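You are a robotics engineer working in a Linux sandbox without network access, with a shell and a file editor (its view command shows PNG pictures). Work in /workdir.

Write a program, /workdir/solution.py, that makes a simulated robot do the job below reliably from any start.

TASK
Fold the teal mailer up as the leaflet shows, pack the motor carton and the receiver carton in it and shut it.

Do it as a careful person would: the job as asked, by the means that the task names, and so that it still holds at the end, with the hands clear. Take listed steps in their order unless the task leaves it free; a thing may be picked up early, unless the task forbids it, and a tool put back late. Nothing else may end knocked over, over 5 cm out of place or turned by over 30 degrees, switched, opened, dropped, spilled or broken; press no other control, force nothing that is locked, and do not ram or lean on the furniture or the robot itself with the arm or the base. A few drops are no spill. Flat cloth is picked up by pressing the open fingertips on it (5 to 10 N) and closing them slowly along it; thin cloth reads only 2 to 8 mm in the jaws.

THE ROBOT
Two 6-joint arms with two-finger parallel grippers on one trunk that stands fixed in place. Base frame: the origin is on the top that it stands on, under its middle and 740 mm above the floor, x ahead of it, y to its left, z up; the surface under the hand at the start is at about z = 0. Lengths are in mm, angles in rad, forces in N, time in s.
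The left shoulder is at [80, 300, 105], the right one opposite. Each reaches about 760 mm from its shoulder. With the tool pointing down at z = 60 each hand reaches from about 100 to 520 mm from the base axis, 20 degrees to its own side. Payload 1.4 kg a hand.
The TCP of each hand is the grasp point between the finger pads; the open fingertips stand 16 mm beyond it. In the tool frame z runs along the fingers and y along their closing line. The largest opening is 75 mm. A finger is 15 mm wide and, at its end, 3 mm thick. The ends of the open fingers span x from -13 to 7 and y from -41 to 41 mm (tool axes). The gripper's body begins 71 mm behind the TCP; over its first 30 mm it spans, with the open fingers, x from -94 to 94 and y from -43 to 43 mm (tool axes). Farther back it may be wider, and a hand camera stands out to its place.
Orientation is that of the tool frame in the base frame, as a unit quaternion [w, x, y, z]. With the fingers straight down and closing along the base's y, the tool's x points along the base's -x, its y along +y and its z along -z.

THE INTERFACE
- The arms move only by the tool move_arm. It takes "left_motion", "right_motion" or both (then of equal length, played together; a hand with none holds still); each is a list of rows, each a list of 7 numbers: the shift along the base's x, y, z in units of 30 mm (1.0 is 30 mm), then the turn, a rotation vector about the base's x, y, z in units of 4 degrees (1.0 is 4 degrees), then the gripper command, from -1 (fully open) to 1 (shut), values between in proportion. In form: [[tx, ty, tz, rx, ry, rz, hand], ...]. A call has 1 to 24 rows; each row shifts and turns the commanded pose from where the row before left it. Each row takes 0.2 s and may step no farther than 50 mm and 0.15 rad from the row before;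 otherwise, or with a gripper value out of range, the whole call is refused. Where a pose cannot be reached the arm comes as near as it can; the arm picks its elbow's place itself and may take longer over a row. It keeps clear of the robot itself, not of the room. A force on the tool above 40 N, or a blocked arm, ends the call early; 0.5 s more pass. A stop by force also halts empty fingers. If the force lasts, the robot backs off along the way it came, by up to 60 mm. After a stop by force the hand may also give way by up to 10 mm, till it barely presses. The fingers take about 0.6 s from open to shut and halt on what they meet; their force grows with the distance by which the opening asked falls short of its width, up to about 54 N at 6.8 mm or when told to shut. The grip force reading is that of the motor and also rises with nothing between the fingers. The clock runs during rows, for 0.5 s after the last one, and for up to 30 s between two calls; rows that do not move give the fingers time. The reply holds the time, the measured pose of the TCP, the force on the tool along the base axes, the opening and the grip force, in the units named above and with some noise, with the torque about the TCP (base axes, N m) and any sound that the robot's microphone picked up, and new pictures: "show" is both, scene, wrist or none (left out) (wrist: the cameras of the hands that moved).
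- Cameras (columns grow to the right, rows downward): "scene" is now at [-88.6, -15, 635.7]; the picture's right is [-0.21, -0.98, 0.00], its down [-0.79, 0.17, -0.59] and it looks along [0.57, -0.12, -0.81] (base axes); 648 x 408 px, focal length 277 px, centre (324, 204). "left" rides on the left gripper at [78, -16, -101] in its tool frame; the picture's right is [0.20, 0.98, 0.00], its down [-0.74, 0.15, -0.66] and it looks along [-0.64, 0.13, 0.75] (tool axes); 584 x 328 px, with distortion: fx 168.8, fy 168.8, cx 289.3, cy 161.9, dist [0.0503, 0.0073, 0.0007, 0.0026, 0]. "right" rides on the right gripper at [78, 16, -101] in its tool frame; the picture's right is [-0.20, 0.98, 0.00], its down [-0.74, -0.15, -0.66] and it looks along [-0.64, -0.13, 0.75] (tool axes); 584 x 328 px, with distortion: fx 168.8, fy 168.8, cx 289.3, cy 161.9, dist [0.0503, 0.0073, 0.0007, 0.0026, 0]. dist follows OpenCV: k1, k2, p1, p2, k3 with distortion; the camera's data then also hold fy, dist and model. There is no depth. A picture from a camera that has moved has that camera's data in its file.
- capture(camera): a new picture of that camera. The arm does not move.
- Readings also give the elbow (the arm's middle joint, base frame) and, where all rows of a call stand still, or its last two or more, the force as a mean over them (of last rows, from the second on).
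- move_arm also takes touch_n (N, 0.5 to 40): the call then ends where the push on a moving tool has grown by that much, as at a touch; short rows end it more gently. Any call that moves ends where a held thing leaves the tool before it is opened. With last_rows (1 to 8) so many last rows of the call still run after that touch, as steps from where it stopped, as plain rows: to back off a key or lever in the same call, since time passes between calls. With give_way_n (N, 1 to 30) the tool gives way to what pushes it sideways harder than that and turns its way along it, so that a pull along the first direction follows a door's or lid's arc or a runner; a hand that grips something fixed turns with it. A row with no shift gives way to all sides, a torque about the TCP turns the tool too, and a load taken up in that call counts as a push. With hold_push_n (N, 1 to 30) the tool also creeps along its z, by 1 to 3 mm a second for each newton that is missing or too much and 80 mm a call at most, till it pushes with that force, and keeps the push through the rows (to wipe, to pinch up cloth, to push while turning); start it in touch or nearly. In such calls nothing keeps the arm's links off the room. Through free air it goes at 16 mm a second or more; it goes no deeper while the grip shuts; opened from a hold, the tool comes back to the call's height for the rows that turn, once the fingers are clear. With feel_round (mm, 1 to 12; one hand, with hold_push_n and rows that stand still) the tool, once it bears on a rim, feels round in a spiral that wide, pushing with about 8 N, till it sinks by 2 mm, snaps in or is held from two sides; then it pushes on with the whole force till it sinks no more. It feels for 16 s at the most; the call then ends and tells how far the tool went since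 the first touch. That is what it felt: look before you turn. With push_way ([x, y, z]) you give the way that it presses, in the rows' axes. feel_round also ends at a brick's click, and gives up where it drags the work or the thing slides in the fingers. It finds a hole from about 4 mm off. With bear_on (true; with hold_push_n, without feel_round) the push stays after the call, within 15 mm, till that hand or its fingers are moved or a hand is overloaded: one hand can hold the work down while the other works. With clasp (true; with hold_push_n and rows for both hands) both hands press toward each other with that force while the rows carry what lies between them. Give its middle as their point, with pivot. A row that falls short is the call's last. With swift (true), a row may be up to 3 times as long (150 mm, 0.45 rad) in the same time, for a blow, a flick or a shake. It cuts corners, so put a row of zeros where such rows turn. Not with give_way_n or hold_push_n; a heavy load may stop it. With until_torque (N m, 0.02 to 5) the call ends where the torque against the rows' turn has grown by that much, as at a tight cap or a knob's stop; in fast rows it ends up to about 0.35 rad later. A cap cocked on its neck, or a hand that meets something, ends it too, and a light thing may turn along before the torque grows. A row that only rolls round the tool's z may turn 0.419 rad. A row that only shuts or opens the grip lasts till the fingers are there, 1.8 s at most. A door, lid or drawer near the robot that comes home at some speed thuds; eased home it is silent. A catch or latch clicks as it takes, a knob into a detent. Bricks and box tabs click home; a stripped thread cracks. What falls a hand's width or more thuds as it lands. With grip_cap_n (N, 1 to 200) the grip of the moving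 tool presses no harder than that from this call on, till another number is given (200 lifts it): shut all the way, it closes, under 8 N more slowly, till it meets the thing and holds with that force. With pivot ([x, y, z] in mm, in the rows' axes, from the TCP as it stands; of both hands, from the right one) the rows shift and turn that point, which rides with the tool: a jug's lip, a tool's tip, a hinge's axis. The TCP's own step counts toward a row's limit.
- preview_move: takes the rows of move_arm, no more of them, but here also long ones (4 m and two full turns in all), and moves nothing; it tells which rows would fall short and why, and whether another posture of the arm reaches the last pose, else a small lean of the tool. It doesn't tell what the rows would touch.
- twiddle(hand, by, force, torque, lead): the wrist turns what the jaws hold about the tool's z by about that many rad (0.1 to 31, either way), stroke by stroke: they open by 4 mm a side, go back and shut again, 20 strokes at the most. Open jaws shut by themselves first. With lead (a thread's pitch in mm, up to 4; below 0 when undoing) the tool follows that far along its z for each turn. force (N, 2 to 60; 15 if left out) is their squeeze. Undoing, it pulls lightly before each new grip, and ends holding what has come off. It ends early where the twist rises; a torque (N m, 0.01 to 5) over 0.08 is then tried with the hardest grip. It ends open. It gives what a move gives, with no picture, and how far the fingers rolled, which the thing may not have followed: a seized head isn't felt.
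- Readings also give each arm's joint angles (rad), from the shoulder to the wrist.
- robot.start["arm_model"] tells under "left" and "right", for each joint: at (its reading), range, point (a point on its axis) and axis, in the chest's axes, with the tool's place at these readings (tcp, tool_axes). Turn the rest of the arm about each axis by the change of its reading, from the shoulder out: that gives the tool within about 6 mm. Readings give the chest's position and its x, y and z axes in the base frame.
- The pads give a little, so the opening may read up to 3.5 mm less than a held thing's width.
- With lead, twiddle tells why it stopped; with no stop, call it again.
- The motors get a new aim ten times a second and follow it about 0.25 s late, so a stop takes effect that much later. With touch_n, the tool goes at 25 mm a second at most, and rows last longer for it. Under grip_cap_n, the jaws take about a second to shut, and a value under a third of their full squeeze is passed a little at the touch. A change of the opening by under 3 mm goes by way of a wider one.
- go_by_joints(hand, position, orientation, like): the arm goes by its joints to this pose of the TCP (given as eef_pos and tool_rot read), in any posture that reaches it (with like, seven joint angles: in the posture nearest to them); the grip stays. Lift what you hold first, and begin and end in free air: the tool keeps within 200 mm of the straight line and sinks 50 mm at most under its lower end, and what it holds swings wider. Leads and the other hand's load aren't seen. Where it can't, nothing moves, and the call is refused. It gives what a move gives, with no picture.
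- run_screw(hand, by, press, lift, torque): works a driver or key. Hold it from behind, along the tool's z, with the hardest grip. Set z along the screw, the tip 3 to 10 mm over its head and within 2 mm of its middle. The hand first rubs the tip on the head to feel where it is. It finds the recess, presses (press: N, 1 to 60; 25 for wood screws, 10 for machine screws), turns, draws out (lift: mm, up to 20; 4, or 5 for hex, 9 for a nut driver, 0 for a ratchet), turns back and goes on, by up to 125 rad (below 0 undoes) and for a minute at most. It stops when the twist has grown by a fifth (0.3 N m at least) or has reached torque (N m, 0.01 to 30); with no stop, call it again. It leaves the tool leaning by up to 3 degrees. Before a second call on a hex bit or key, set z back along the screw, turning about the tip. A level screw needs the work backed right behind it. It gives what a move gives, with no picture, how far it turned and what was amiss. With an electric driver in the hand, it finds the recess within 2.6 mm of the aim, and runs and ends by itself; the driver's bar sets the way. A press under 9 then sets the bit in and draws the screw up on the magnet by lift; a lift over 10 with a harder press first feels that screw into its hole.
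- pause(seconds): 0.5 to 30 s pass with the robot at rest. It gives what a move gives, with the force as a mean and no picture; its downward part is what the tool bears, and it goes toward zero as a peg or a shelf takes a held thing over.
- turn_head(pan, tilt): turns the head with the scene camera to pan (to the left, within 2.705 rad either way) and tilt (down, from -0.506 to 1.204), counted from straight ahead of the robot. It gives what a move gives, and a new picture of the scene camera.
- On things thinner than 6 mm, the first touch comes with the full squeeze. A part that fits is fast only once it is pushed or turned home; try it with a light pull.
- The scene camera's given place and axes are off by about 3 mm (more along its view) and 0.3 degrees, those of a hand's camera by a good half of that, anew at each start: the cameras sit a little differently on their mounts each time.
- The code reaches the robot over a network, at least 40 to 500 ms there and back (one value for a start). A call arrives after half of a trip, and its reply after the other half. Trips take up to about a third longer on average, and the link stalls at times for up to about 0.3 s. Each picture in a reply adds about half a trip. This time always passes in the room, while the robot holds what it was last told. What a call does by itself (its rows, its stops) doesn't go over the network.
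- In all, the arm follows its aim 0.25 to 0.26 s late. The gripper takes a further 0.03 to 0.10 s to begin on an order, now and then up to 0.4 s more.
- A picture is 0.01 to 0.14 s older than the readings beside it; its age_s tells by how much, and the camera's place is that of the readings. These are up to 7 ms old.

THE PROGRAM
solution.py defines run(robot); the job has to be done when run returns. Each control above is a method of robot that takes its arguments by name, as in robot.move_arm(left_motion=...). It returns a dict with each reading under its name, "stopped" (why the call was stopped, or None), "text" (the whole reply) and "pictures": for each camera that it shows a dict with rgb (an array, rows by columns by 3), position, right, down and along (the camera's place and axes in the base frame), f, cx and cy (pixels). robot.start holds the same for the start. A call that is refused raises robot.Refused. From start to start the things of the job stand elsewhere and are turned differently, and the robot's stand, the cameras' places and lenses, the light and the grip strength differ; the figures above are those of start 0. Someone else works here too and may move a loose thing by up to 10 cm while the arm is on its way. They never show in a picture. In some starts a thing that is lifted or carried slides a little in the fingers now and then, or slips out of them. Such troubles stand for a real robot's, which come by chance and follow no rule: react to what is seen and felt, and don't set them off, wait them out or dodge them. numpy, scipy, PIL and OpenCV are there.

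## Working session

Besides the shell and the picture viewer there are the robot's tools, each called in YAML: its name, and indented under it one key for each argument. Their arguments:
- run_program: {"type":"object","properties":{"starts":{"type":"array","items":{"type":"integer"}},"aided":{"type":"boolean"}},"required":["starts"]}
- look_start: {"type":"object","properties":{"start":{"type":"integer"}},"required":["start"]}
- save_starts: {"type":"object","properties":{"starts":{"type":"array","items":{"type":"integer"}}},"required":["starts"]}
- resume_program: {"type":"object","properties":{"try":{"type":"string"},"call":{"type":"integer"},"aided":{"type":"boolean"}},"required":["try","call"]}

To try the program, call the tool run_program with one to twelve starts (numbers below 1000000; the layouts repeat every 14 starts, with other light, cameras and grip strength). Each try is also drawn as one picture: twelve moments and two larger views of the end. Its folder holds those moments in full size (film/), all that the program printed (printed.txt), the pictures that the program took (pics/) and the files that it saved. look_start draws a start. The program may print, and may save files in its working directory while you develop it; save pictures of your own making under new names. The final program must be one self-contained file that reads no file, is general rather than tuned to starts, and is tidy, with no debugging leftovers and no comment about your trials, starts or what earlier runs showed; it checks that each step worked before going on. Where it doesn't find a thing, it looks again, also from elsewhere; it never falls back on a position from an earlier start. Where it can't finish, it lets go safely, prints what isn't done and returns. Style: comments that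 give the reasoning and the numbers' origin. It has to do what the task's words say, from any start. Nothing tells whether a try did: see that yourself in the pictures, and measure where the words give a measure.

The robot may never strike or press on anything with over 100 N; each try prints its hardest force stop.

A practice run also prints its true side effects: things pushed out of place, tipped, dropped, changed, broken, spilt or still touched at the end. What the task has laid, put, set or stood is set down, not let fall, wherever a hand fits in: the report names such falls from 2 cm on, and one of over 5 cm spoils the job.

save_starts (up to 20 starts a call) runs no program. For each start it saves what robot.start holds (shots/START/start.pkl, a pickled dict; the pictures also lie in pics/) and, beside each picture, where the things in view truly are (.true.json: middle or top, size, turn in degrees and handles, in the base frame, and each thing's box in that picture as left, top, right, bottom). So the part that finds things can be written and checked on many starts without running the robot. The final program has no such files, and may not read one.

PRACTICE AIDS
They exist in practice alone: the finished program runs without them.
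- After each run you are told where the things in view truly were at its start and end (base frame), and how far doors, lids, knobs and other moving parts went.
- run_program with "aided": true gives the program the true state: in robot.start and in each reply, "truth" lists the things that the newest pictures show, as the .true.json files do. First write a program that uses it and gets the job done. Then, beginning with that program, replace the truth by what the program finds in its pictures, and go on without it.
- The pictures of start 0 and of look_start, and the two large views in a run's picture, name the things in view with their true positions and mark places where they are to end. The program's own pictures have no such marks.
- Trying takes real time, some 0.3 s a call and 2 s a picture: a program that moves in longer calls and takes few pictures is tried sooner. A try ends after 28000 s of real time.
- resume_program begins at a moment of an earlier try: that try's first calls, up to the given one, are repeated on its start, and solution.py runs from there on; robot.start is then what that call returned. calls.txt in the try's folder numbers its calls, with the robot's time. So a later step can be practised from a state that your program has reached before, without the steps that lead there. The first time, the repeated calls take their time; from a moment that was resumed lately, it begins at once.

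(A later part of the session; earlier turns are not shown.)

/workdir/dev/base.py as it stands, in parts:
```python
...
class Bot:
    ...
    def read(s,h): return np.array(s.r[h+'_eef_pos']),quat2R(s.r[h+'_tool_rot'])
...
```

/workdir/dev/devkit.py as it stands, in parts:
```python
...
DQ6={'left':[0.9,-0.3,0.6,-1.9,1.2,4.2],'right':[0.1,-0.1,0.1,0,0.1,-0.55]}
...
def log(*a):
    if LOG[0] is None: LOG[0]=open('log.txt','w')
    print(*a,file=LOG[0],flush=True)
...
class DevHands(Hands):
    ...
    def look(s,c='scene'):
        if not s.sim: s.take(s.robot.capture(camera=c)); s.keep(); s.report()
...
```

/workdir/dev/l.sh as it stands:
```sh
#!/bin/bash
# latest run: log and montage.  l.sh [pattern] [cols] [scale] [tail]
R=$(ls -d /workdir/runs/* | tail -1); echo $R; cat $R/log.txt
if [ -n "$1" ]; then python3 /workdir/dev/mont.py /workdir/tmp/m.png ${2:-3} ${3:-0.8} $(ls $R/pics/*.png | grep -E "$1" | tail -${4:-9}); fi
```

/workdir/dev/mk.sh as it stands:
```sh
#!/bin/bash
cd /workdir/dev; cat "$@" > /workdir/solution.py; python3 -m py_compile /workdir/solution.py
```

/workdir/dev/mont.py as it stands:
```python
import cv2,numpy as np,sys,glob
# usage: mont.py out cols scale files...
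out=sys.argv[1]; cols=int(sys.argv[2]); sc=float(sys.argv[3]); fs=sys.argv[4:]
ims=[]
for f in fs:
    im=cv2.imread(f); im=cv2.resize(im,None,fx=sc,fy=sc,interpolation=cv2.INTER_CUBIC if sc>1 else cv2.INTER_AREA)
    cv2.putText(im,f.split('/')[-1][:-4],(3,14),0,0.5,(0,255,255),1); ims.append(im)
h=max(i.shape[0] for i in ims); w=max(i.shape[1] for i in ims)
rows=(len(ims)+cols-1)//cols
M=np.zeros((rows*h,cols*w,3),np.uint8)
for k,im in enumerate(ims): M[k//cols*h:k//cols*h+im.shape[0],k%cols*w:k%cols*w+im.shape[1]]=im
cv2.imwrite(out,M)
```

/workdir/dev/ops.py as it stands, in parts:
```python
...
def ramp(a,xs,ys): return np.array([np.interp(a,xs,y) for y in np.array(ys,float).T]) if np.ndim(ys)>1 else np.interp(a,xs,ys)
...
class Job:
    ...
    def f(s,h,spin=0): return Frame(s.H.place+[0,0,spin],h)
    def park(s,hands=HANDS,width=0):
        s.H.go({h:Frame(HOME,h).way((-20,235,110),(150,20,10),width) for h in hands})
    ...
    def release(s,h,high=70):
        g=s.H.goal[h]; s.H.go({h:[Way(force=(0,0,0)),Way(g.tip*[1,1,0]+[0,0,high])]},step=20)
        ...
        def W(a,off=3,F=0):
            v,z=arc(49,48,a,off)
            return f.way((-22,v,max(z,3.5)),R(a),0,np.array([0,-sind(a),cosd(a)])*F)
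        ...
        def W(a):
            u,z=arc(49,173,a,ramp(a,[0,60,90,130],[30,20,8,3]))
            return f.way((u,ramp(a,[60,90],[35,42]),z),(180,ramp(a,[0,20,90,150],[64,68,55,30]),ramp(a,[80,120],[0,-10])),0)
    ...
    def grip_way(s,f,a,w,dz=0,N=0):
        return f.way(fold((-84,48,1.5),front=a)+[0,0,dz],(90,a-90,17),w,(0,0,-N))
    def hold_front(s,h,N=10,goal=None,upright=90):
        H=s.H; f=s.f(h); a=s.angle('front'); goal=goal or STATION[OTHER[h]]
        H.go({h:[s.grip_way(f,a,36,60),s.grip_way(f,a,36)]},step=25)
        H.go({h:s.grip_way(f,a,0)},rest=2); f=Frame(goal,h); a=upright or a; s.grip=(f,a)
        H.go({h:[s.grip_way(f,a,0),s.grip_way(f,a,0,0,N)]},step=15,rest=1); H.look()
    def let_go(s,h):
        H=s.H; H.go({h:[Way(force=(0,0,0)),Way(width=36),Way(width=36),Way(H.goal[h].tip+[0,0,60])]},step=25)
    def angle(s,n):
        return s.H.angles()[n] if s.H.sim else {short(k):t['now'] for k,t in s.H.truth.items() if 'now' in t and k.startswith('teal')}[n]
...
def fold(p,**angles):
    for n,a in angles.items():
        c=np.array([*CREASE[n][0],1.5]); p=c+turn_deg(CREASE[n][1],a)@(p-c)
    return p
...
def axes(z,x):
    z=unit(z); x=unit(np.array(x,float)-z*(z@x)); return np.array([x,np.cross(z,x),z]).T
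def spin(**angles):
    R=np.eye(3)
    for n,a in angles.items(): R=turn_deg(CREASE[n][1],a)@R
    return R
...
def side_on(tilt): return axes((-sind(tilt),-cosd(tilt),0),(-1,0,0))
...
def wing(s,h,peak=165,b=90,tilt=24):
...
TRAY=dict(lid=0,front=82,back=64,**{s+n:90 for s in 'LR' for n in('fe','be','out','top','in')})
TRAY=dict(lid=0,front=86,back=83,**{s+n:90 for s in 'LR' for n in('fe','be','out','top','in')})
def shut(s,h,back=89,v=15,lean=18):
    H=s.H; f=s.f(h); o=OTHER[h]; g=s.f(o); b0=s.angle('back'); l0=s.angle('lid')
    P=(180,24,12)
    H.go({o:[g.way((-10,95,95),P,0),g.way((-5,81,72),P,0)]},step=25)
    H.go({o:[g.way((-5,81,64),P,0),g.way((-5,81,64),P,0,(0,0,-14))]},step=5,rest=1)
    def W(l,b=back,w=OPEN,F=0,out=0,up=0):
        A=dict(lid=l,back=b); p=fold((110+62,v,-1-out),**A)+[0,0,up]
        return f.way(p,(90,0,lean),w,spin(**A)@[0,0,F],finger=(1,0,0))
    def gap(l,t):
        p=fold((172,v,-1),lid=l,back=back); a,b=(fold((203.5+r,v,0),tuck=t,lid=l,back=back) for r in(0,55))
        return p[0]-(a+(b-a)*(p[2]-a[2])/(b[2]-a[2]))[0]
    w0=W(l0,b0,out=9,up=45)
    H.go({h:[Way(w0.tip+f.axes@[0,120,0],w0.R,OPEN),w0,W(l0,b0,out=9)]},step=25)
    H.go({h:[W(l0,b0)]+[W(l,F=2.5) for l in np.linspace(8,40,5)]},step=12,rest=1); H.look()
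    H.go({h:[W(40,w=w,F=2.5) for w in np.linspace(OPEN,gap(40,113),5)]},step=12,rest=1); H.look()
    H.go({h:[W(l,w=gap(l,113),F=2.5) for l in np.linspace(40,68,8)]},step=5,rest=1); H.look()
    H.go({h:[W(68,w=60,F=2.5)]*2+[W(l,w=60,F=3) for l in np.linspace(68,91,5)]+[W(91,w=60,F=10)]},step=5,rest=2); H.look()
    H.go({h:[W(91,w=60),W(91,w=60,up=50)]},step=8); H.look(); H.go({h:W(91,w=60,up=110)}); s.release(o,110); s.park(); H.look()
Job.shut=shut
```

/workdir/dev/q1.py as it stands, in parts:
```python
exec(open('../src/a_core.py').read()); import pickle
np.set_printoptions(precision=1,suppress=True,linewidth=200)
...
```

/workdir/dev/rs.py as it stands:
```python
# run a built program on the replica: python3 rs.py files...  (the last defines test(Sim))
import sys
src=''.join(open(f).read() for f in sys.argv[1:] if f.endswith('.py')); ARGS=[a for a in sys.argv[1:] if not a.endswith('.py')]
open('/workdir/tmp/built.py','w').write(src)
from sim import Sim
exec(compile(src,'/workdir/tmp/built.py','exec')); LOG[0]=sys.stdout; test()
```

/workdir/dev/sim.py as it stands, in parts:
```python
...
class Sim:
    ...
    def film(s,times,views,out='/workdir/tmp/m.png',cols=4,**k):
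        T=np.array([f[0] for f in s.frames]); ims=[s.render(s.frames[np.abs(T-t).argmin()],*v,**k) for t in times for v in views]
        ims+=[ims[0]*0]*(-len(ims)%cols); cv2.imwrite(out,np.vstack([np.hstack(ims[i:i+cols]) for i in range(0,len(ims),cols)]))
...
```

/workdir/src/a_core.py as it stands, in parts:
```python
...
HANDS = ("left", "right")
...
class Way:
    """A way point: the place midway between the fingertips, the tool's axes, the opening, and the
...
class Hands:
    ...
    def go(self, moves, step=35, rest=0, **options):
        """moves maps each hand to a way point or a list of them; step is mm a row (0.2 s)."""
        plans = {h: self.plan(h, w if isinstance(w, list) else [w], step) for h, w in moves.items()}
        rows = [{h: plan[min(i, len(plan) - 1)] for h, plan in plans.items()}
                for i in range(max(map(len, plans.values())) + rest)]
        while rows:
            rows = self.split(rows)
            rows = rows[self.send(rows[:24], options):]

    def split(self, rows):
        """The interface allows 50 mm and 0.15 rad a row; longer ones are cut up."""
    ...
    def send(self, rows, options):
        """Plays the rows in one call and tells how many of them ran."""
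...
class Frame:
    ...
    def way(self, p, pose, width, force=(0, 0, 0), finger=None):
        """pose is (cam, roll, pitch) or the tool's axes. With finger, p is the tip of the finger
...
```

```bash
cd /workdir/dev; python3 - <<'E'
s=open('ops.py').read()
s=s.replace("return f.way(fold((-84,48,1.5),front=a)+[0,0,dz],(90,a-90,17),w,(0,0,-N))","return f.way(fold((-84,48,1.5),front=a)+[-0.2*dz,0,dz],(90,a-90,17),w,(0,0,-N))")
s=s.replace("H=s.H; H.go({h:[Way(force=(0,0,0)),Way(width=36),Way(width=36),Way(H.goal[h].tip+[0,0,60])]},step=25)","H=s.H; f,a=s.grip; H.go({h:[Way(force=(0,0,0)),Way(width=36),Way(width=36),s.grip_way(f,a,36,60)]},step=25)")
s=s.replace("H.go({h:[s.grip_way(f,a,36,60),s.grip_way(f,a,36)]},step=25)","H.go({h:[s.grip_way(f,min(a,upright),36,60),s.grip_way(f,min(a,upright),36)]},step=25)")
s=s.replace("g.way((-10,95,95),P,0),g.way((-5,81,72),P,0)","g.way((-10,95,95),P,0),g.way((-5,79,72),P,0)").replace("g.way((-5,81,64),P,0),g.way((-5,81,64),P,0,(0,0,-14))","g.way((-5,79,64),P,0),g.way((-5,79,64),P,0,(0,-2,-12))")
s=s.replace("H.go({h:W(91,w=60,up=110)}); s.release(o,110); s.park(); H.look()","H.go({h:W(91,w=60,up=110)}); s.release(o,110); H.look()")
open('ops.py','w').write(s)
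s=open('../src/a_core.py').read()
s=s.replace('''        while rows:
            rows = self.split(rows)
            rows = rows[self.send(rows[:24], options):]
''','''        idle = {h: (self.command[h], self.goal[h], self.heading[h]) for h in HANDS if h not in moves}
        while rows:
            # A stop takes the pressure off a hand that only holds; it is put back with the next rows.
            restored = {h: row for h, row in idle.items() if self.command[h] is not row[0]}
            rows = self.split([{**restored, **row} for row in rows])
            rows = rows[self.send(rows[:24], options):]
''')
open('../src/a_core.py','w').write(s)
E
cat > m1.py <<'E'
def flaps(J):
    J.hold_front('left',10,(245,-10,-12),82); J.wing('right'); J.park(['right']); J.let_go('left'); J.park()
    J.hold_front('right',10,(245,-60,6),82); J.wing('left'); J.park(['left']); J.let_go('right'); J.park(); J.t2=J.H.reading['t']; J.H.look()
    J.shut('right')
def run(robot):
    H=DevHands(robot,DQ6,('054_start6',181)); J=Job(H)
    try:
        H.look(); flaps(J)
    except GiveUp as e: log('GIVEUP',e)
def test():
    S=Sim(place=(242,-15,0),edge=400,angles=dict(TRAY,tuck=92)); H=DevHands(S); J=Job(H)
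    try:
        J.park(); flaps(J)
    except GiveUp as e: log('GIVEUP',e)
    S.film(np.linspace(J.t2+5,J.t2+24,12),[(100,10)],c=(250,-20,150),sc=1.0,hide=('left',))
E
python3 rs.py ../src/a_core.py devkit.py ops.py m1.py | cut -c1-220; ./mk.sh ../src/a_core.py devkit.py ops.py m1.py
```

```text
#1 t1.8 l [-30.2 230.4 111.2] err [-3.2  0.4  1.2] F [ 0.4 -0.3 -0.6] w 0
#1 t1.8 r [-29.8 240.  111.2] err [-2.8  0.   1.2] F [ 0.3 -0.3 -1. ] w 0
     [242. -15.   0.] tilt 0 front=84 back=83 tuck=90 Lfe=89 Lbe=89 Lout=90 Ltop=90 Lin=90 Rfe=89 Rbe=89 Rout=90 Rtop=90 Rin=90 | click L:1 click R:1
#2 t4.7 l [-54.5  50.1  33.5] err [-0.6  2.1 -2.7] F [-0.2  0.1  1.5] w 36.0
     [242. -15.   0.] tilt 0  | 
#3 t5.6 l [-52.5  48.7  36.3] err [ 0.7  0.5 -0.1] F [-0.2 -0.1  0.1] w 2.5
     [242.6 -15.3  -0. ] tilt 0  | l_pad/front:60
#4 t7.1 l [-53.4  48.7  35.1] err [-1.8  1.  -1.1] F [ 0.3  0.  -9.9] w 2.5
     [243.9  -8.4 -10.9] tilt 1  | l_pad/front:60
#5 t10.2 r [116.4 110.5  99.6] err [-0.8 -0.8  0.1] F [-0.1  1.   0.6] w 60.0
     [243.9  -8.5 -11. ] tilt 1  | l_pad/front:60
#6 t13.7 r [ 31.5  67.4 105.1] err [ 0.2  1.  -1.4] F [-0.1 -2.7  0.1] w 51.6
     [244.   -8.  -10.8] tilt 5 front=88 back=91 Rwing=102 | l_pad/front:60 r_f1/Rwing:1 r_f0/Rwing:2 l_rail/tuck:1 r_pad/Rwing:4
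#7 t16.0 r [ 40.2  49.8 100.3] err [ 4.3  6.7 -6.2] F [-0.4 -4.6 -0.6] w 13.7
     [250.2  -2.2  -6.9] tilt 1 front=83 lid=3 Rwing=159 | l_pad/front:60 r_pad/Rwing:5 r_pad/lid:7
#8 t18.5 r [ 42.8 149.9 106.2] err [ 0.2  0.2 -0.3] F [ 0.1 -0.4 -0.2] w 72.0
     [243.2  -4.8 -11.4] tilt 0 back=83 lid=0 Rwing=90 | l_pad/front:60 r_pad/lid:1 r_pad/Rwing:4
#9 t21.0 r [ 22.  250.8 109.7] err [ 0.  -0.  -0.3] F [0.  0.1 0.2] w 0
     [243.2  -4.8 -11.4] tilt 0  | l_pad/front:60
#10 t22.9 l [-61.9  42.7  98.8] err [ 0.7 -1.3  2.6] F [ 0.2 -0.1 -1.4] w 36.0
     [243.   -5.1 -11.6] tilt 0  | l_pad/front:60
#11 t25.6 l [-71.7 210.4 109.8] err [ 0.1  0.5 -0.2] F [-0.  -0.2 -0.4] w 0
#11 t25.6 r [ 23.  250.5 109.9] err [ 0.1  0.1 -0.1] F [ 0.  -0.  -0.1] w 0
#12 t28.3 r [-54.4  50.1  33.5] err [-0.5  2.1 -2.6] F [-0.1  0.1  1.6] w 36.0
#13 t29.2 r [-52.8  49.2  35.5] err [-0.3  1.  -0.8] F [ 0.  -0.   0.5] w 2.5
     [242.5  -4.8 -11.6] tilt 0  | r_pad/front:60
#14 t31.3 r [-53.4  49.2  34.8] err [-1.7  1.9 -1.4] F [ 0.2 -0.  -9.6] w 2.5
     [243.7 -61.7   5. ] tilt 1  | r_pad/front:60
#15 t34.4 l [117.  109.4  99.2] err [-1.2 -1.1 -0.3] F [-0.1  1.1  0.7] w 60.0
     [243.2 -61.6   5.4] tilt 1  | r_pad/front:60
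#16 t37.9 l [ 32.   68.7 104.8] err [ 0.1  1.2 -1.7] F [-0.1 -2.9  0. ] w 51.6
     [243.3 -63.3   5. ] tilt 5 front=88 back=91 Lwing=100 | r_pad/front:60 l_f1/Lwing:0 l_f0/Lwing:2 r_rail/tuck:1 l_pad/Lwing:4
#17 t40.2 l [40.8 53.  98.9] err [ 2.5  7.5 -7.6] F [-0.1 -4.2 -0.4] w 13.7
     [247.5 -71.4   1.6] tilt 0 front=83 lid=2 Lwing=156 | l_pad/Lwing:5 r_pad/front:60 l_pad/lid:7
#18 t42.7 l [ 39.5 155.2 106.6] err [0.4 0.2 0.1] F [ 0.  -0.5 -0.3] w 72.0
     [243.4 -69.6   4.3] tilt 0 back=83 lid=0 Lwing=88 | l_pad/lid:2 l_pad/Lwing:6 r_pad/front:60
#19 t45.2 l [ -4.  285.6 109.8] err [ 0.   0.  -0.2] F [0. 0. 0.] w 0
     [242.7 -69.2   4.8] tilt 0  | r_pad/front:60
#20 t47.1 r [-60.6  39.4  98.3] err [ 0.7 -1.2  2.2] F [ 0.2 -0.1 -1.4] w 36.0
     [241.7 -68.4   5.4] tilt 0  | r_pad/front:60
#21 t49.6 l [  0.3 284.8 109.9] err [ 0.1  0.2 -0.1] F [-0.  -0.1 -0.2] w 0
#21 t49.6 r [-44.1 183.6 109.7] err [ 0.1  0.4 -0.3] F [-0.  -0.1 -0.2] w 0
#22 t51.9 l [-5.8 79.9 69.4] err [-0.8  0.9 -2.6] F [0.  0.5 1.1] w 0
#23 t53.6 l [-5.3 78.2 65.2] err [-0.3 -0.8  1.2] F [  0.1  -2.  -12.1] w 0
     [241.7 -68.5   5.4] tilt 0  | l_pad/Ltop:13
#24 t57.5 r [ 34.9  14.6 121. ] err [-2.1 -0.2 -1.4] F [0.1 0.2 0.8] w 75.0
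     [241.8 -68.6   5.4] tilt 0  | l_pad/Ltop:13
#25 t59.4 r [-20.2  15.2 115.3] err [2.5 0.8 3. ] F [-2.3 -0.6 -3.4] w 75.1
     [240.3 -69.6   4.3] tilt 0 back=92 lid=29 | l_pad/Ltop:13 r_pad/lid:3 l_pad/Lwing:0
#26 t60.9 r [  2.5  15.4 115.8] err [-2.7  3.4  3.5] F [-1.4 -0.8 -4.4] w 36.0
     [233.  -71.8   0.4] tilt 0 lid=26 tuck=123 | l_pad/Lwing:0 l_pad/Ltop:16 r_pad/lid:21 r_pad/tuck:13
#27 t63.0 r [-15.8  15.1  96.8] err [-4.1  1.7  7.7] F [ 0.2 -1.3 -8.1] w 32.3
     [233.  -71.9   0.3] tilt 0 lid=54 Lwing=90 | l_pad/Lwing:1 l_pad/Ltop:12 r_pad/tuck:7 r_pad/lid:12
#28 t66.7 r [-30.5  15.7  68.5] err [1.3 0.5 3.5] F [  0.1  -0.8 -12.6] w 59.9
     [233.  -71.9   0.3] tilt 0 front=92 lid=83 tuck=71 Lwing=88 | l_pad/Ltop:14 r_pad/lid:13 l_pad/Lwing:2
#29 t69.0 r [-29.7  16.2 115.6] err [2.  1.  0.6] F [-0.4 -0.5 -0.5] w 60.0
     [233.  -71.9   0.3] tilt 0 front=89 lid=48 tuck=89 Lwing=91 | l_pad/Lwing:3 l_pad/Ltop:14 r_pad/lid:12
#30 t69.7 r [-29.2  15.4 176.5] err [2.5 0.2 1.5] F [-0.4 -0.5 -0.8] w 60.0
     [233.  -71.9   0.3] tilt 0  | l_pad/Lwing:0 l_pad/Ltop:11
#31 t71.4 l [ -4.2  79.6 112.5] err [-0.9 -2.2  2.5] F [0.1 0.6 0.2] w 0
     [233.  -72.    0.3] tilt 0 front=85 back=86 lid=45 Lwing=88 | l_pad/Lwing:0 l_pad/Ltop:11
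```

resume_program:
  try: "054_start6"
  call: 181
  aided: true

```text
start 6: the program ran to its end; ended at 557 s after 45 calls; force stops 0; side effects: none; picture: runs/055_start6/film.png
truly, at the start (base frame, mm): teal mailer middle [261.0, -83.0, 2.0], turned 99.0 degrees; motor carton middle [277.0, -357.0, 10.0], turned -53.0 degrees; teal mailer inside top [257.0, -84.0, 3.0], turned 99.0 degrees; receiver carton middle [250.0, 218.0, 9.0], turned -4.0 degrees; teal mailer left inner wall middle [288.0, -262.0, 2.0], turned to -0.0 degrees (shut 90.0, open 0.0); teal mailer left front ear middle [353.0, -171.0, 2.0], turned to -0.0 degrees (shut 90.0, open 0.0); teal mailer left wall top middle [283.0, -229.0, 2.0], turned to -0.0 degrees (shut 90.0, open 0.0); teal mailer left outer wall middle [278.0, -196.0, 2.0], turned to -0.0 degrees (shut 90.0, open 0.0); teal mailer left back ear middle [199.0, -195.0, 2.0], turned to 0.0 degrees (shut 90.0, open 0.0); teal mailer front wall middle [339.0, -71.0, 2.0], turned to 0.0 degrees (shut 90.0, open 0.0); teal mailer right inner wall middle [233.0, 96.0, 2.0], turned to -0.0 degrees (shut 90.0, open 0.0); teal mailer right front ear middle [322.0, 29.0, 2.0], turned to -0.0 degrees (shut 90.0, open 0.0); teal mailer right wall top middle [238.0, 63.0, 2.0], turned to -0.0 degrees (shut 90.0, open 0.0); teal mailer left lid wing middle [120.0, -200.0, 2.0], turned to 0.0 degrees (shut 90.0, open 0.0); teal mailer back wall middle [182.0, -95.0, 2.0], turned to -0.0 degrees (shut 90.0, open 0.0); teal mailer right outer wall middle [243.0, 30.0, 2.0], turned to -0.0 degrees (shut 90.0, open 0.0)
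truly, at the end (base frame, mm): teal mailer middle [193.0, -80.0, 2.0], turned -89.0 degrees; motor carton middle [277.0, -357.0, 10.0], turned -53.0 degrees; teal mailer inside top [197.0, -80.0, 3.0], turned -89.0 degrees; receiver carton middle [274.0, 252.0, 9.0], turned -6.0 degrees; teal mailer tuck flap middle [202.0, -80.0, 152.0], turned to 92.4 degrees (shut 90.0, open 0.0); teal mailer left lid wing middle [211.0, -8.0, 107.0], turned to 90.3 degrees (shut 90.0, open 0.0); teal mailer left wall top middle [191.0, 0.0, 63.0], turned to 80.7 degrees (shut 90.0, open 0.0); teal mailer lid middle [235.0, -79.0, 110.0], turned to 5.6 degrees (shut 90.0, open 0.0); teal mailer left back ear middle [218.0, 0.0, 30.0], turned to 89.4 degrees (shut 90.0, open 0.0); teal mailer left outer wall middle [191.0, 3.0, 32.0], turned to 89.6 degrees (shut 90.0, open 0.0); teal mailer left inner wall middle [191.0, -4.0, 34.0], turned to 98.5 degrees (shut 90.0, open 0.0); teal mailer right lid wing middle [214.0, -152.0, 107.0], turned to 89.5 degrees (shut 90.0, open 0.0); teal mailer left front ear middle [159.0, -1.0, 33.0], turned to 89.4 degrees (shut 90.0, open 0.0); teal mailer back wall middle [241.0, -79.0, 32.0], turned to 91.3 degrees (shut 90.0, open 0.0); teal mailer right wall top middle [194.0, -160.0, 63.0], turned to 80.0 degrees (shut 90.0, open 0.0); teal mailer front wall middle [140.0, -81.0, 31.0], turned to 82.4 degrees (shut 90.0, open 0.0)
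truly, parts that move: teal mailer left inner wall turns from 90 (shut) to 0 (open) degrees: -0 at the start, -0 to 98.9 on the way, 98.5 at the end; teal mailer left front ear turns from 90 (shut) to 0 (open) degrees: -0 at the start, -0 to 90.4 on the way, 89.4 at the end; teal mailer left wall top turns from 90 (shut) to 0 (open) degrees: -0 at the start, -0 to 80.7 on the way, 80.7 at the end; teal mailer left outer wall turns from 90 (shut) to 0 (open) degrees: -0 at the start, -0 to 90.4 on the way, 89.6 at the end; teal mailer left back ear turns from 90 (shut) to 0 (open) degrees: 0 at the start, 0 to 90.3 on the way, 89.4 at the end; teal mailer front wall turns from 90 (shut) to 0 (open) degrees: 0 at the start, 0 to 88.5 on the way, 82.4 at the end; teal mailer right inner wall turns from 90 (shut) to 0 (open) degrees: -0 at the start, -0 to 99.4 on the way, 99.3 at the end; teal mailer right front ear turns from 90 (shut) to 0 (open) degrees: -0 at the start, -0 to 89.4 on the way, 89.4 at the end
```

```bash
cd /workdir/dev; ./l.sh
```

```text
/workdir/runs/055_start6
     [241. -11.   0.] tilt 0 Lbe=89 Lfe=89 Lin=99 Lout=90 Ltop=80 Rbe=89 Rfe=89 Rin=99 Rwing=3 Rout=90 Rtop=80 
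#183 t454.7 l [-54.7  47.6  33.1] err [-0.8 -0.4 -3. ] F [-0.1  0.4  1.8] w 36.0
     [241. -11.   0.] tilt 0 back=83 front=87 
#184 t456.3 l [-47.   48.3  33.1] err [-1.4  1.3 -3.4] F [0.1 0.2 1.9] w 2.4
     [236. -10.   0.] tilt 0  
#185 t458.4 l [-48.4  51.5  31.1] err [-3.6  3.  -5. ] F [-0.3  0.6 -7.5] w 2.4
     [237.  -8. -11.] tilt 5  
     [237.  -8. -12.] tilt 5  
#187 t463.0 r [116.3 111.6  97.3] err [-0.8 -0.8 -2.2] F [-0.1  1.9  1.6] w 59.8
     [237.  -7. -12.] tilt 4  
#188 t467.2 r [ 32.4  64.8 107.1] err [ 0.7 -2.1  0.6] F [-0.5  1.8  2.5] w 52.0
     [237.  -7. -12.] tilt 6 Rwing=109 
  TEXT ['stopped in row 10 (right hand): the held thing left the tool; the commanded pose is now the measured one']
#190 t471.3 r [ 43.   45.2 104.7] err [ 3.9  3.3 -1.8] F [-0.1 -4.5 -1.9] w 13.3
     [241.  -2.  -9.] tilt 1 front=82 lid=-2 Rwing=161 tuck=90 
     [241.  -2.  -9.] tilt 1  
#192 t475.2 r [ 36.  154.6 106.7] err [-0.7  1.   0.2] F [ 0.4 -2.8 -2. ] w 72.1
     [239.  -2. -11.] tilt 1 back=91 Rwing=90 
#193 t478.5 r [ 25.4 249.8 111.9] err [-0.1 -1.9  1.9] F [ 0.1  0.3 -0.9] w 0.0
     [238.  -3. -11.] tilt 1 lid=0 tuck=86 
#194 t481.3 l [-56.5  45.   95.9] err [ 1.1  2.4 -0.3] F [-0.8 -0.   1.2] w 36.4
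     [238.  -3. -12.] tilt 0  
#195 t484.8 l [-67.6 207.1 110.6] err [ 0.2 -1.4  0.6] F [0.4 0.8 1.8] w 0.0
#195 t484.8 r [ 30.2 249.2 112.2] err [ 0.3 -2.   2.2] F [ 0.   0.2 -1.3] w 0.0
#196 t488.4 r [-53.4  46.5  38.2] err [ 0.5 -1.5  2.1] F [ 0.1 -0.3 -1.2] w 36.0
#197 t490.0 r [-52.4  46.7  37.9] err [ 0.1 -1.1  1.7] F [ 0.2 -0.3 -1. ] w 2.4
     [237.  -3. -12.] tilt 0  
#198 t492.9 r [-54.   48.5  35.5] err [-2.1  0.3 -0.7] F [ 0.2  0.2 -9.5] w 2.4
     [243. -60.   6.] tilt 0  
#200 t497.5 l [103.3 111.   99.8] err [-0.8 -0.3 -4. ] F [-0.5  1.6  0.7] w 60.2
     [242. -60.   6.] tilt 0  
#201 t501.9 l [ 35.   63.7 105. ] err [ 0.5 -1.4 -1.5] F [-0.3 -0.7  0.6] w 51.3
     [241. -60.   7.] tilt 5 front=87 Lwing=102 
  TEXT ['stopped in row 9 (left hand): the held thing left the tool; the commanded pose is now the measured one']
#203 t506.5 l [ 44.   41.6 103.2] err [ 1.4  3.6 -3.3] F [-0.1 -3.1 -1.2] w 13.6
     [244. -64.   5.] tilt 1 front=82 Lwing=160 tuck=83 
     [244. -64.   5.] tilt 1  
#205 t510.5 l [ 35.1 150.5 108.9] err [-2.7 -0.8  2.4] F [0.6 0.3 0.3] w 71.4
     [243. -64.   5.] tilt 0 Lwing=90 
#206 t513.7 l [ -0.5 278.7 110. ] err [-1.9 -1.7  0. ] F [0.7 1.  1.8] w 0.0
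     [243. -64.   6.] tilt 0  
#207 t516.5 r [-65.9  44.4  94. ] err [-2.4  0.2 -2.2] F [-0.1  0.3  1.6] w 35.4
     [243. -64.   6.] tilt 0 tuck=82 
#208 t519.8 l [ -0.1 278.8 110.4] err [-1.4 -1.6  0.4] F [0.5 0.7 1. ] w 0.0
#208 t519.8 r [-49.6 188.6 110.2] err [-1.8  1.6  0.2] F [-0.2 -1.4 -3.4] w 0.0
     [243. -64.   6.] tilt 0  
#210 t523.5 l [-6.  78.2 73.2] err [-1.  -0.8  1.2] F [0.1 0.3 0.9] w 0.0
#211 t526.0 l [-6.2 79.3 62.7] err [-1.2  0.3 -1.3] F [-0.4 -0.4 -9.4] w 0.0
#212 t530.6 r [ 18.3  15.  121.2] err [-3.4  0.  -3.3] F [0.  0.4 2.1] w 75.1
#213 t533.0 r [-10.1  18.  114.7] err [4.9 4.8 2.5] F [-3.  -1.2 -3.1] w 75.1
     [235. -68.   1.] tilt 0 lid=20 
     [235. -68.   1.] tilt 0  
#215 t535.9 r [ 20.2  17.1 118.8] err [6.9 7.3 6.5] F [-2.5 -2.3 -6.8] w 55.4
     [227. -69.  -3.] tilt 1 lid=1 tuck=107 
     [227. -69.  -3.] tilt 1  
  TEXT ['stopped in row 9 (right hand): the held thing left the tool; the commanded pose is now the measured one']
#218 t541.9 r [20.3 15.6 95.5] err [17.4  2.4  6.5] F [-3.5 -1.7 -5.8] w 32.3
     [220. -68.   0.] tilt 0 lid=17 tuck=150 
     [220. -68.   0.] tilt 0  
#220 t547.0 r [11.5 13.2 76.6] err [22.8 -2.7 11.6] F [ -2.4  -2.4 -15.7] w 60.2
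     [215. -68.  -3.] tilt 0 tuck=119 
     [215. -68.  -3.] tilt 0  
#222 t550.8 r [ 19.8  -1.5 112.6] err [ 2.8 -1.9 -2.4] F [-0.4  0.7  1.3] w 60.2
     [187. -77. -20.] tilt 13 Lwing=93 lid=7 tuck=130 
     [187. -77. -20.] tilt 13  
#224 t553.2 r [  8.    5.8 172.9] err [-1.8  2.3 -2. ] F [ 0.3 -0.2  1.1] w 59.8
     [193. -80.   1.] tilt 0 Lwing=90 tuck=93 
#225 t555.6 l [ 39.8  98.3 106.8] err [ 1.4  4.9 -3.2] F [-0.8 -0.2  2.6] w 0.0
     [193. -80.   1.] tilt 0  
```

```bash
cd /workdir/dev; python3 - <<'E'
s=open('ops.py').read()
i=s.index('def shut('); j=s.index('Job.shut=')
new='''def shut(s,h,v=6,tilt=60,t=128,r=74):
    H=s.H; f=s.f(h); b0=s.angle('back'); l0=s.angle('lid')
    def W(l,b=91,lean=None,w=None,F=(0,0,0),behind=0,up=0):
        A=dict(lid=l,back=b); lean=l+b-90 if lean is None else lean
        p=fold((110+r,v,-behind),**A); R=spin(back=90+lean)@side_on(tilt)
        if w is None:
            q=fold((203.5,v,0),tuck=t,**A); n=spin(tuck=t,**A)[:,2]; w=(q-p)@n/(spin(back=90+lean)[:,2]@n)
        return f.way(p+[0,0,up],R,w,F,finger=(1,0,0))
    w0=W(l0,b0,0,42,behind=14,up=40)
    H.go({h:[Way(w0.tip+f.axes@[0,130,-20],w0.R,42),w0]},step=25)
    H.go({h:[W(l0,b0,0,42,behind=14,up=18),W(l0,b0,0,42,(0,0,-2.5),14),W(l0,b0,0,None,(0,0,-4))]},step=8,rest=1)
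    push=lambda l:ramp(l,[0,15,35,60],[(0,0,-5),(-1,0,-5),(-.5,0,-3.5),(0,0,-2.5)])
    H.go({h:[W(l,F=push(l)) for l in np.linspace(5,35,5)]},step=10,rest=1); H.look()
    H.go({h:[W(l,lean=min(l,42),F=push(l)) for l in np.linspace(40,68,6)]},step=8,rest=1); H.look()
    H.go({h:[W(l,lean=k,w=w,F=(0,0,-3)) for l,k,w in((70,30,26),(73,15,36),(77,0,45))]},step=8,rest=1); H.look()
    H.go({h:[W(l,lean=0,w=45,F=(0,0,-3)) for l in(82,89)]+[W(89,lean=0,w=45,F=(0,0,-12))]},step=5,rest=2); H.look()
    H.go({h:[W(89,lean=0,w=45),W(89,lean=0,w=45,up=30)]},step=6); H.look(); H.go({h:W(89,lean=0,w=45,up=100)}); H.look()
'''
open('ops.py','w').write(s[:i]+new+s[j:])
E
cat > m1.py <<'E'
def flaps(J):
    J.t2=J.H.reading['t']; J.shut('right')
def run(robot):
    H=DevHands(robot,DQ6,('055_start6',209)); J=Job(H)
    try:
        H.look(); flaps(J)
    except GiveUp as e: log('GIVEUP',e)
def test():
    S=Sim(place=(243,-64,6),edge=400,angles=dict(TRAY,tuck=92,Lwing=90,Rwing=90)); H=DevHands(S); J=Job(H)
    try:
        J.park(); flaps(J)
    except GiveUp as e: log('GIVEUP',e)
    S.film(np.linspace(J.t2+3,J.t2+17,12),[(100,10)],c=(250,-60,120),sc=1.2,hide=('left','Lwing'))
E
python3 rs.py ../src/a_core.py devkit.py ops.py m1.py | cut -c1-220; ./mk.sh ../src/a_core.py devkit.py ops.py m1.py
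```

```text
#1 t1.8 l [ -1.8 281.1 111.2] err [-3.1  0.7  1.2] F [ 0.4 -0.3 -0.6] w 0
#1 t1.8 r [-50.6 186.7 111.2] err [-2.8 -0.3  1.2] F [ 0.3 -0.3 -1. ] w 0
     [243. -64.   6.] tilt 0 front=84 back=83 tuck=90 Lfe=89 Lbe=89 Lout=90 Ltop=90 Lin=90 Lwing=88 Rfe=89 Rbe=89 Rout=90 Rtop=90 Rin=90 Rwing=88 | click L:1 click R:1
#2 t5.5 r [ 59.5   4.  173.4] err [-0.  -2.  -0.3] F [-0.1  0.6  1. ] w 42.0
     [243. -64.   6.] tilt 0  | 
#3 t7.6 r [ 46.    5.8 134.4] err [-3.4 -0.2 -1. ] F [ 0.5  0.2 -3.8] w 34.4
     [243. -64.   6.] tilt 0 back=85 lid=6 tuck=135 | r_pad/tuck:4
#4 t10.3 r [-10.1   6.5 106.5] err [-6.2  2.1 -8.3] F [ 0.1  0.4 -2.1] w 29.2
     [241.  -65.9   6. ] tilt 0 back=92 lid=41 tuck=131 | r_pad/tuck:3 r_pad/lid:4
#5 t12.0 r [-20.5   6.1  88.1] err [3.4 1.6 4.3] F [ 1.3 -1.7 -5.1] w 20.4
     [239.2 -66.    5.7] tilt 0 lid=61 tuck=140 | r_pad/tuck:4 r_pad/lid:10
#6 t14.3 r [-41.4   5.9  78.8] err [ 6.3  0.5 -0.6] F [-1.3  0.  -1.8] w 45.1
     [244.  -64.4   6.1] tilt 0 lid=77 tuck=97 | r_pad/tuck:3 r_pad/lid:7
#7 t16.4 r [-43.2   5.9  61.7] err [ 5.9  0.8 -2.3] F [-1.3  0.7 -9.2] w 45.0
     [243.7 -64.7   6.1] tilt 0 lid=91 tuck=91 | r_pad/lid:11
#8 t18.3 r [-35.7   6.   95.5] err [ 5.  -0.2  1.5] F [-0.8 -0.4 -0.1] w 45.0
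     [235.3 -64.9   5.6] tilt 0 lid=62 tuck=100 | r_pad/lid:11
#9 t19.0 r [-34.3   5.6 165.8] err [3.4 0.4 1.8] F [-0.5 -0.6 -0.6] w 45.0
     [232.5 -66.6   4.8] tilt 0 back=87 lid=51 tuck=92 | r_pad/lid:0
```

View /workdir/tmp/m.png

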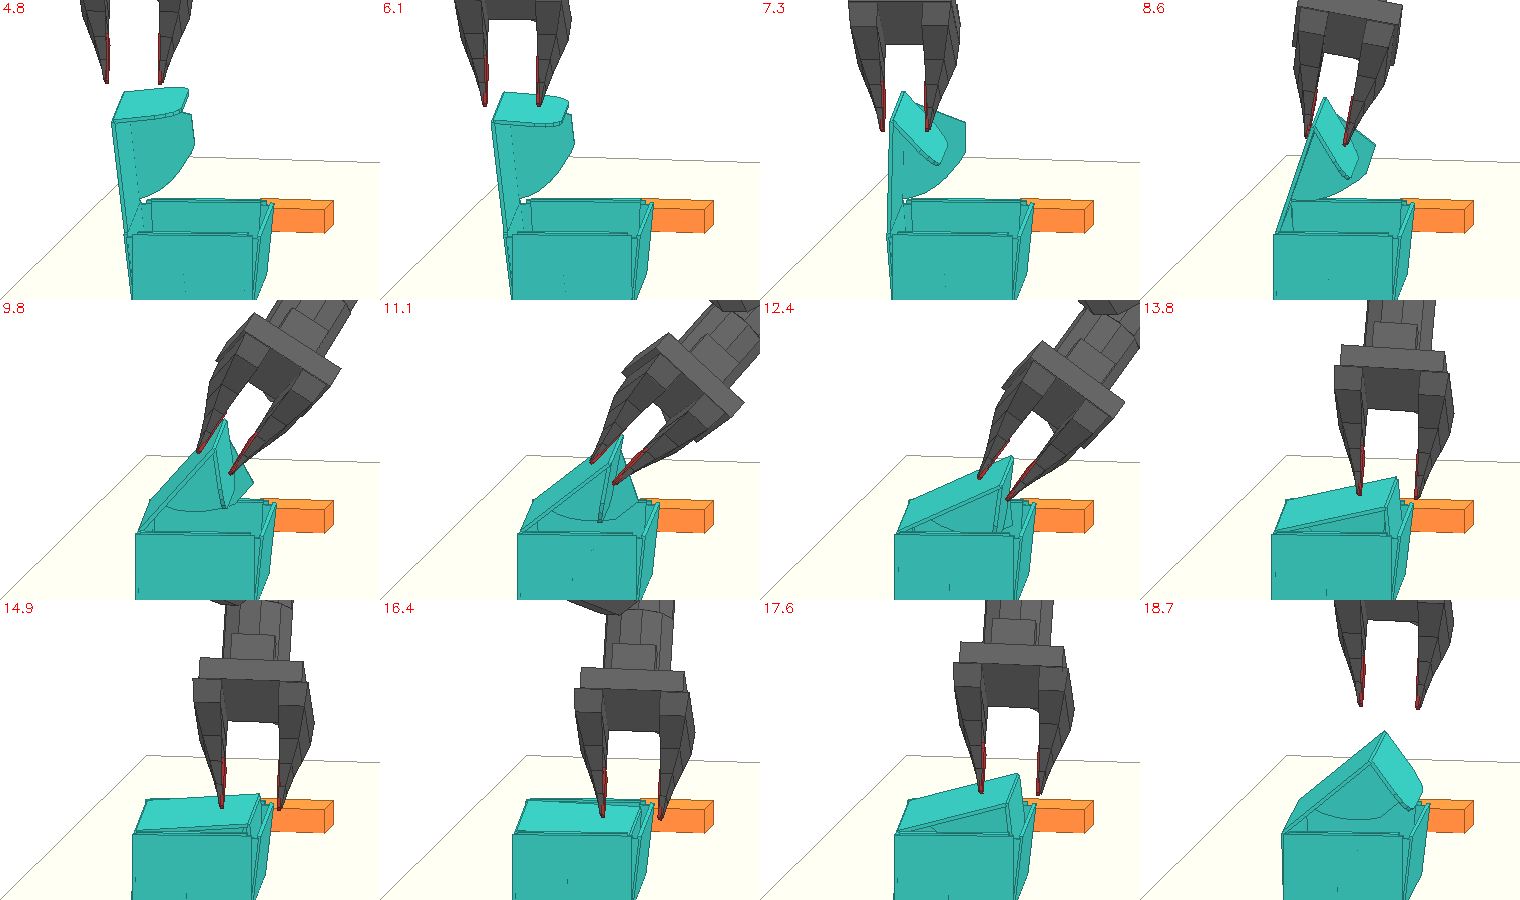

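resume_program:
  try: "055_start6"
  call: 209
  aided: true

```text
start 6: the program ran to its end; ended at 548 s after 15 calls; force stops 0; side effects: none; picture: runs/056_start6/film.png
truly, at the start (base frame, mm): teal mailer middle [261.0, -83.0, 2.0], turned 99.0 degrees; motor carton middle [277.0, -357.0, 10.0], turned -53.0 degrees; teal mailer inside top [257.0, -84.0, 3.0], turned 99.0 degrees; receiver carton middle [250.0, 218.0, 9.0], turned -4.0 degrees; teal mailer left inner wall middle [288.0, -262.0, 2.0], turned to -0.0 degrees (shut 90.0, open 0.0); teal mailer left front ear middle [353.0, -171.0, 2.0], turned to -0.0 degrees (shut 90.0, open 0.0); teal mailer left wall top middle [283.0, -229.0, 2.0], turned to -0.0 degrees (shut 90.0, open 0.0); teal mailer left outer wall middle [278.0, -196.0, 2.0], turned to -0.0 degrees (shut 90.0, open 0.0); teal mailer left back ear middle [199.0, -195.0, 2.0], turned to 0.0 degrees (shut 90.0, open 0.0); teal mailer front wall middle [339.0, -71.0, 2.0], turned to 0.0 degrees (shut 90.0, open 0.0); teal mailer right inner wall middle [233.0, 96.0, 2.0], turned to -0.0 degrees (shut 90.0, open 0.0); teal mailer right front ear middle [322.0, 29.0, 2.0], turned to -0.0 degrees (shut 90.0, open 0.0); teal mailer right wall top middle [238.0, 63.0, 2.0], turned to -0.0 degrees (shut 90.0, open 0.0); teal mailer left lid wing middle [120.0, -200.0, 2.0], turned to 0.0 degrees (shut 90.0, open 0.0); teal mailer back wall middle [182.0, -95.0, 2.0], turned to -0.0 degrees (shut 90.0, open 0.0); teal mailer right outer wall middle [243.0, 30.0, 2.0], turned to -0.0 degrees (shut 90.0, open 0.0)
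truly, at the end (base frame, mm): teal mailer middle [221.0, -68.0, 2.0], turned -84.0 degrees; motor carton middle [277.0, -357.0, 10.0], turned -53.0 degrees; teal mailer inside top [225.0, -67.0, 3.0], turned -84.0 degrees; receiver carton middle [274.0, 252.0, 9.0], turned -6.0 degrees; teal mailer lid middle [226.0, -67.0, 83.0], turned to 62.6 degrees (shut 90.0, open 0.0); teal mailer tuck flap middle [177.0, -73.0, 78.0], turned to 99.7 degrees (shut 90.0, open 0.0); teal mailer right lid wing middle [225.0, -140.0, 63.0], turned to 89.7 degrees (shut 90.0, open 0.0); teal mailer right wall top middle [230.0, -147.0, 63.0], turned to 80.0 degrees (shut 90.0, open 0.0); teal mailer left lid wing middle [209.0, 3.0, 63.0], turned to 90.4 degrees (shut 90.0, open 0.0); teal mailer front wall middle [169.0, -74.0, 31.0], turned to 82.4 degrees (shut 90.0, open 0.0); teal mailer left wall top middle [213.0, 12.0, 63.0], turned to 80.4 degrees (shut 90.0, open 0.0); teal mailer right inner wall middle [230.0, -144.0, 34.0], turned to 99.3 degrees (shut 90.0, open 0.0); teal mailer back wall middle [269.0, -62.0, 32.0], turned to 91.3 degrees (shut 90.0, open 0.0); teal mailer right back ear middle [257.0, -144.0, 30.0], turned to 89.4 degrees (shut 90.0, open 0.0); teal mailer left front ear middle [181.0, 8.0, 33.0], turned to 89.4 degrees (shut 90.0, open 0.0); teal mailer left outer wall middle [212.0, 15.0, 32.0], turned to 89.6 degrees (shut 90.0, open 0.0)
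truly, parts that move: teal mailer left inner wall turns from 90 (shut) to 0 (open) degrees: -0 at the start, -0 to 98.9 on the way, 98.9 at the end; teal mailer left front ear turns from 90 (shut) to 0 (open) degrees: -0 at the start, -0 to 89.4 on the way, 89.4 at the end; teal mailer left wall top turns from 90 (shut) to 0 (open) degrees: -0 at the start, -0 to 80.5 on the way, 80.4 at the end; teal mailer left outer wall turns from 90 (shut) to 0 (open) degrees: -0 at the start, -0 to 89.6 on the way, 89.6 at the end; teal mailer left back ear turns from 90 (shut) to 0 (open) degrees: 0 at the start, 0 to 89.4 on the way, 89.4 at the end; teal mailer front wall turns from 90 (shut) to 0 (open) degrees: 0 at the start, 0 to 88.5 on the way, 82.4 at the end; teal mailer right inner wall turns from 90 (shut) to 0 (open) degrees: -0 at the start, -0 to 99.4 on the way, 99.3 at the end; teal mailer right front ear turns from 90 (shut) to 0 (open) degrees: -0 at the start, -0 to -0 on the way, -0 at the end
```

```bash
cd /workdir/dev; ./l.sh
```

```text
/workdir/runs/056_start6
     [243. -64.   6.] tilt 0 front=82 Lin=99 Lwing=90 Lout=90 Ltop=80 Rbe=89 Rin=99 Rwing=90 Rout=90 Rtop=80 tuck=82 
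#211 t525.6 r [ 39.4   6.1 178.5] err [-2.8  0.1  2. ] F [ 0.3 -0.1 -0.2] w 42.5
     [243. -64.   6.] tilt 0 back=91 
#212 t528.3 r [ 29.9   7.8 129.5] err [-4.   2.9 -6.9] F [-0.1  0.5 -1.5] w 28.6
     [244. -65.   6.] tilt 0 lid=3 tuck=138 
#213 t531.3 r [  1.    7.8 108. ] err [-5.2  4.4 -6.8] F [ 2.  -1.5 -5.1] w 28.9
     [231. -68.   7.] tilt 0 lid=34 tuck=142 
     [231. -68.   7.] tilt 0  
#215 t534.5 r [-11.1   7.9  86.3] err [2.7 2.6 2.5] F [ 0.3 -1.2 -4.2] w 20.1
     [229. -66.   7.] tilt 0 lid=60 tuck=153 
     [229. -66.   7.] tilt 0  
#217 t538.3 r [-25.2   7.1  77.4] err [ 6.4  2.1 -2. ] F [-1.6  0.1 -0.8] w 45.2
     [228. -66.   7.] tilt 0 lid=76 tuck=98 
     [228. -66.   7.] tilt 0  
#219 t541.8 r [-27.9   7.7  62.2] err [ 5.6  2.8 -1.7] F [-1.5  0.2 -9.3] w 45.2
     [228. -66.   7.] tilt 0 lid=92 tuck=92 
     [228. -66.   7.] tilt 0  
#221 t545.1 r [-23.6   6.2  91.7] err [ 2.6  1.9 -2.3] F [-1.1  0.3  2.1] w 45.2
     [221. -68.   6.] tilt 0 lid=63 tuck=100 
     [221. -68.   6.] tilt 0  
#223 t547.2 r [-27.6   5.8 161.8] err [-1.3  1.5 -2.2] F [-0.3  0.3  2.3] w 45.2
```

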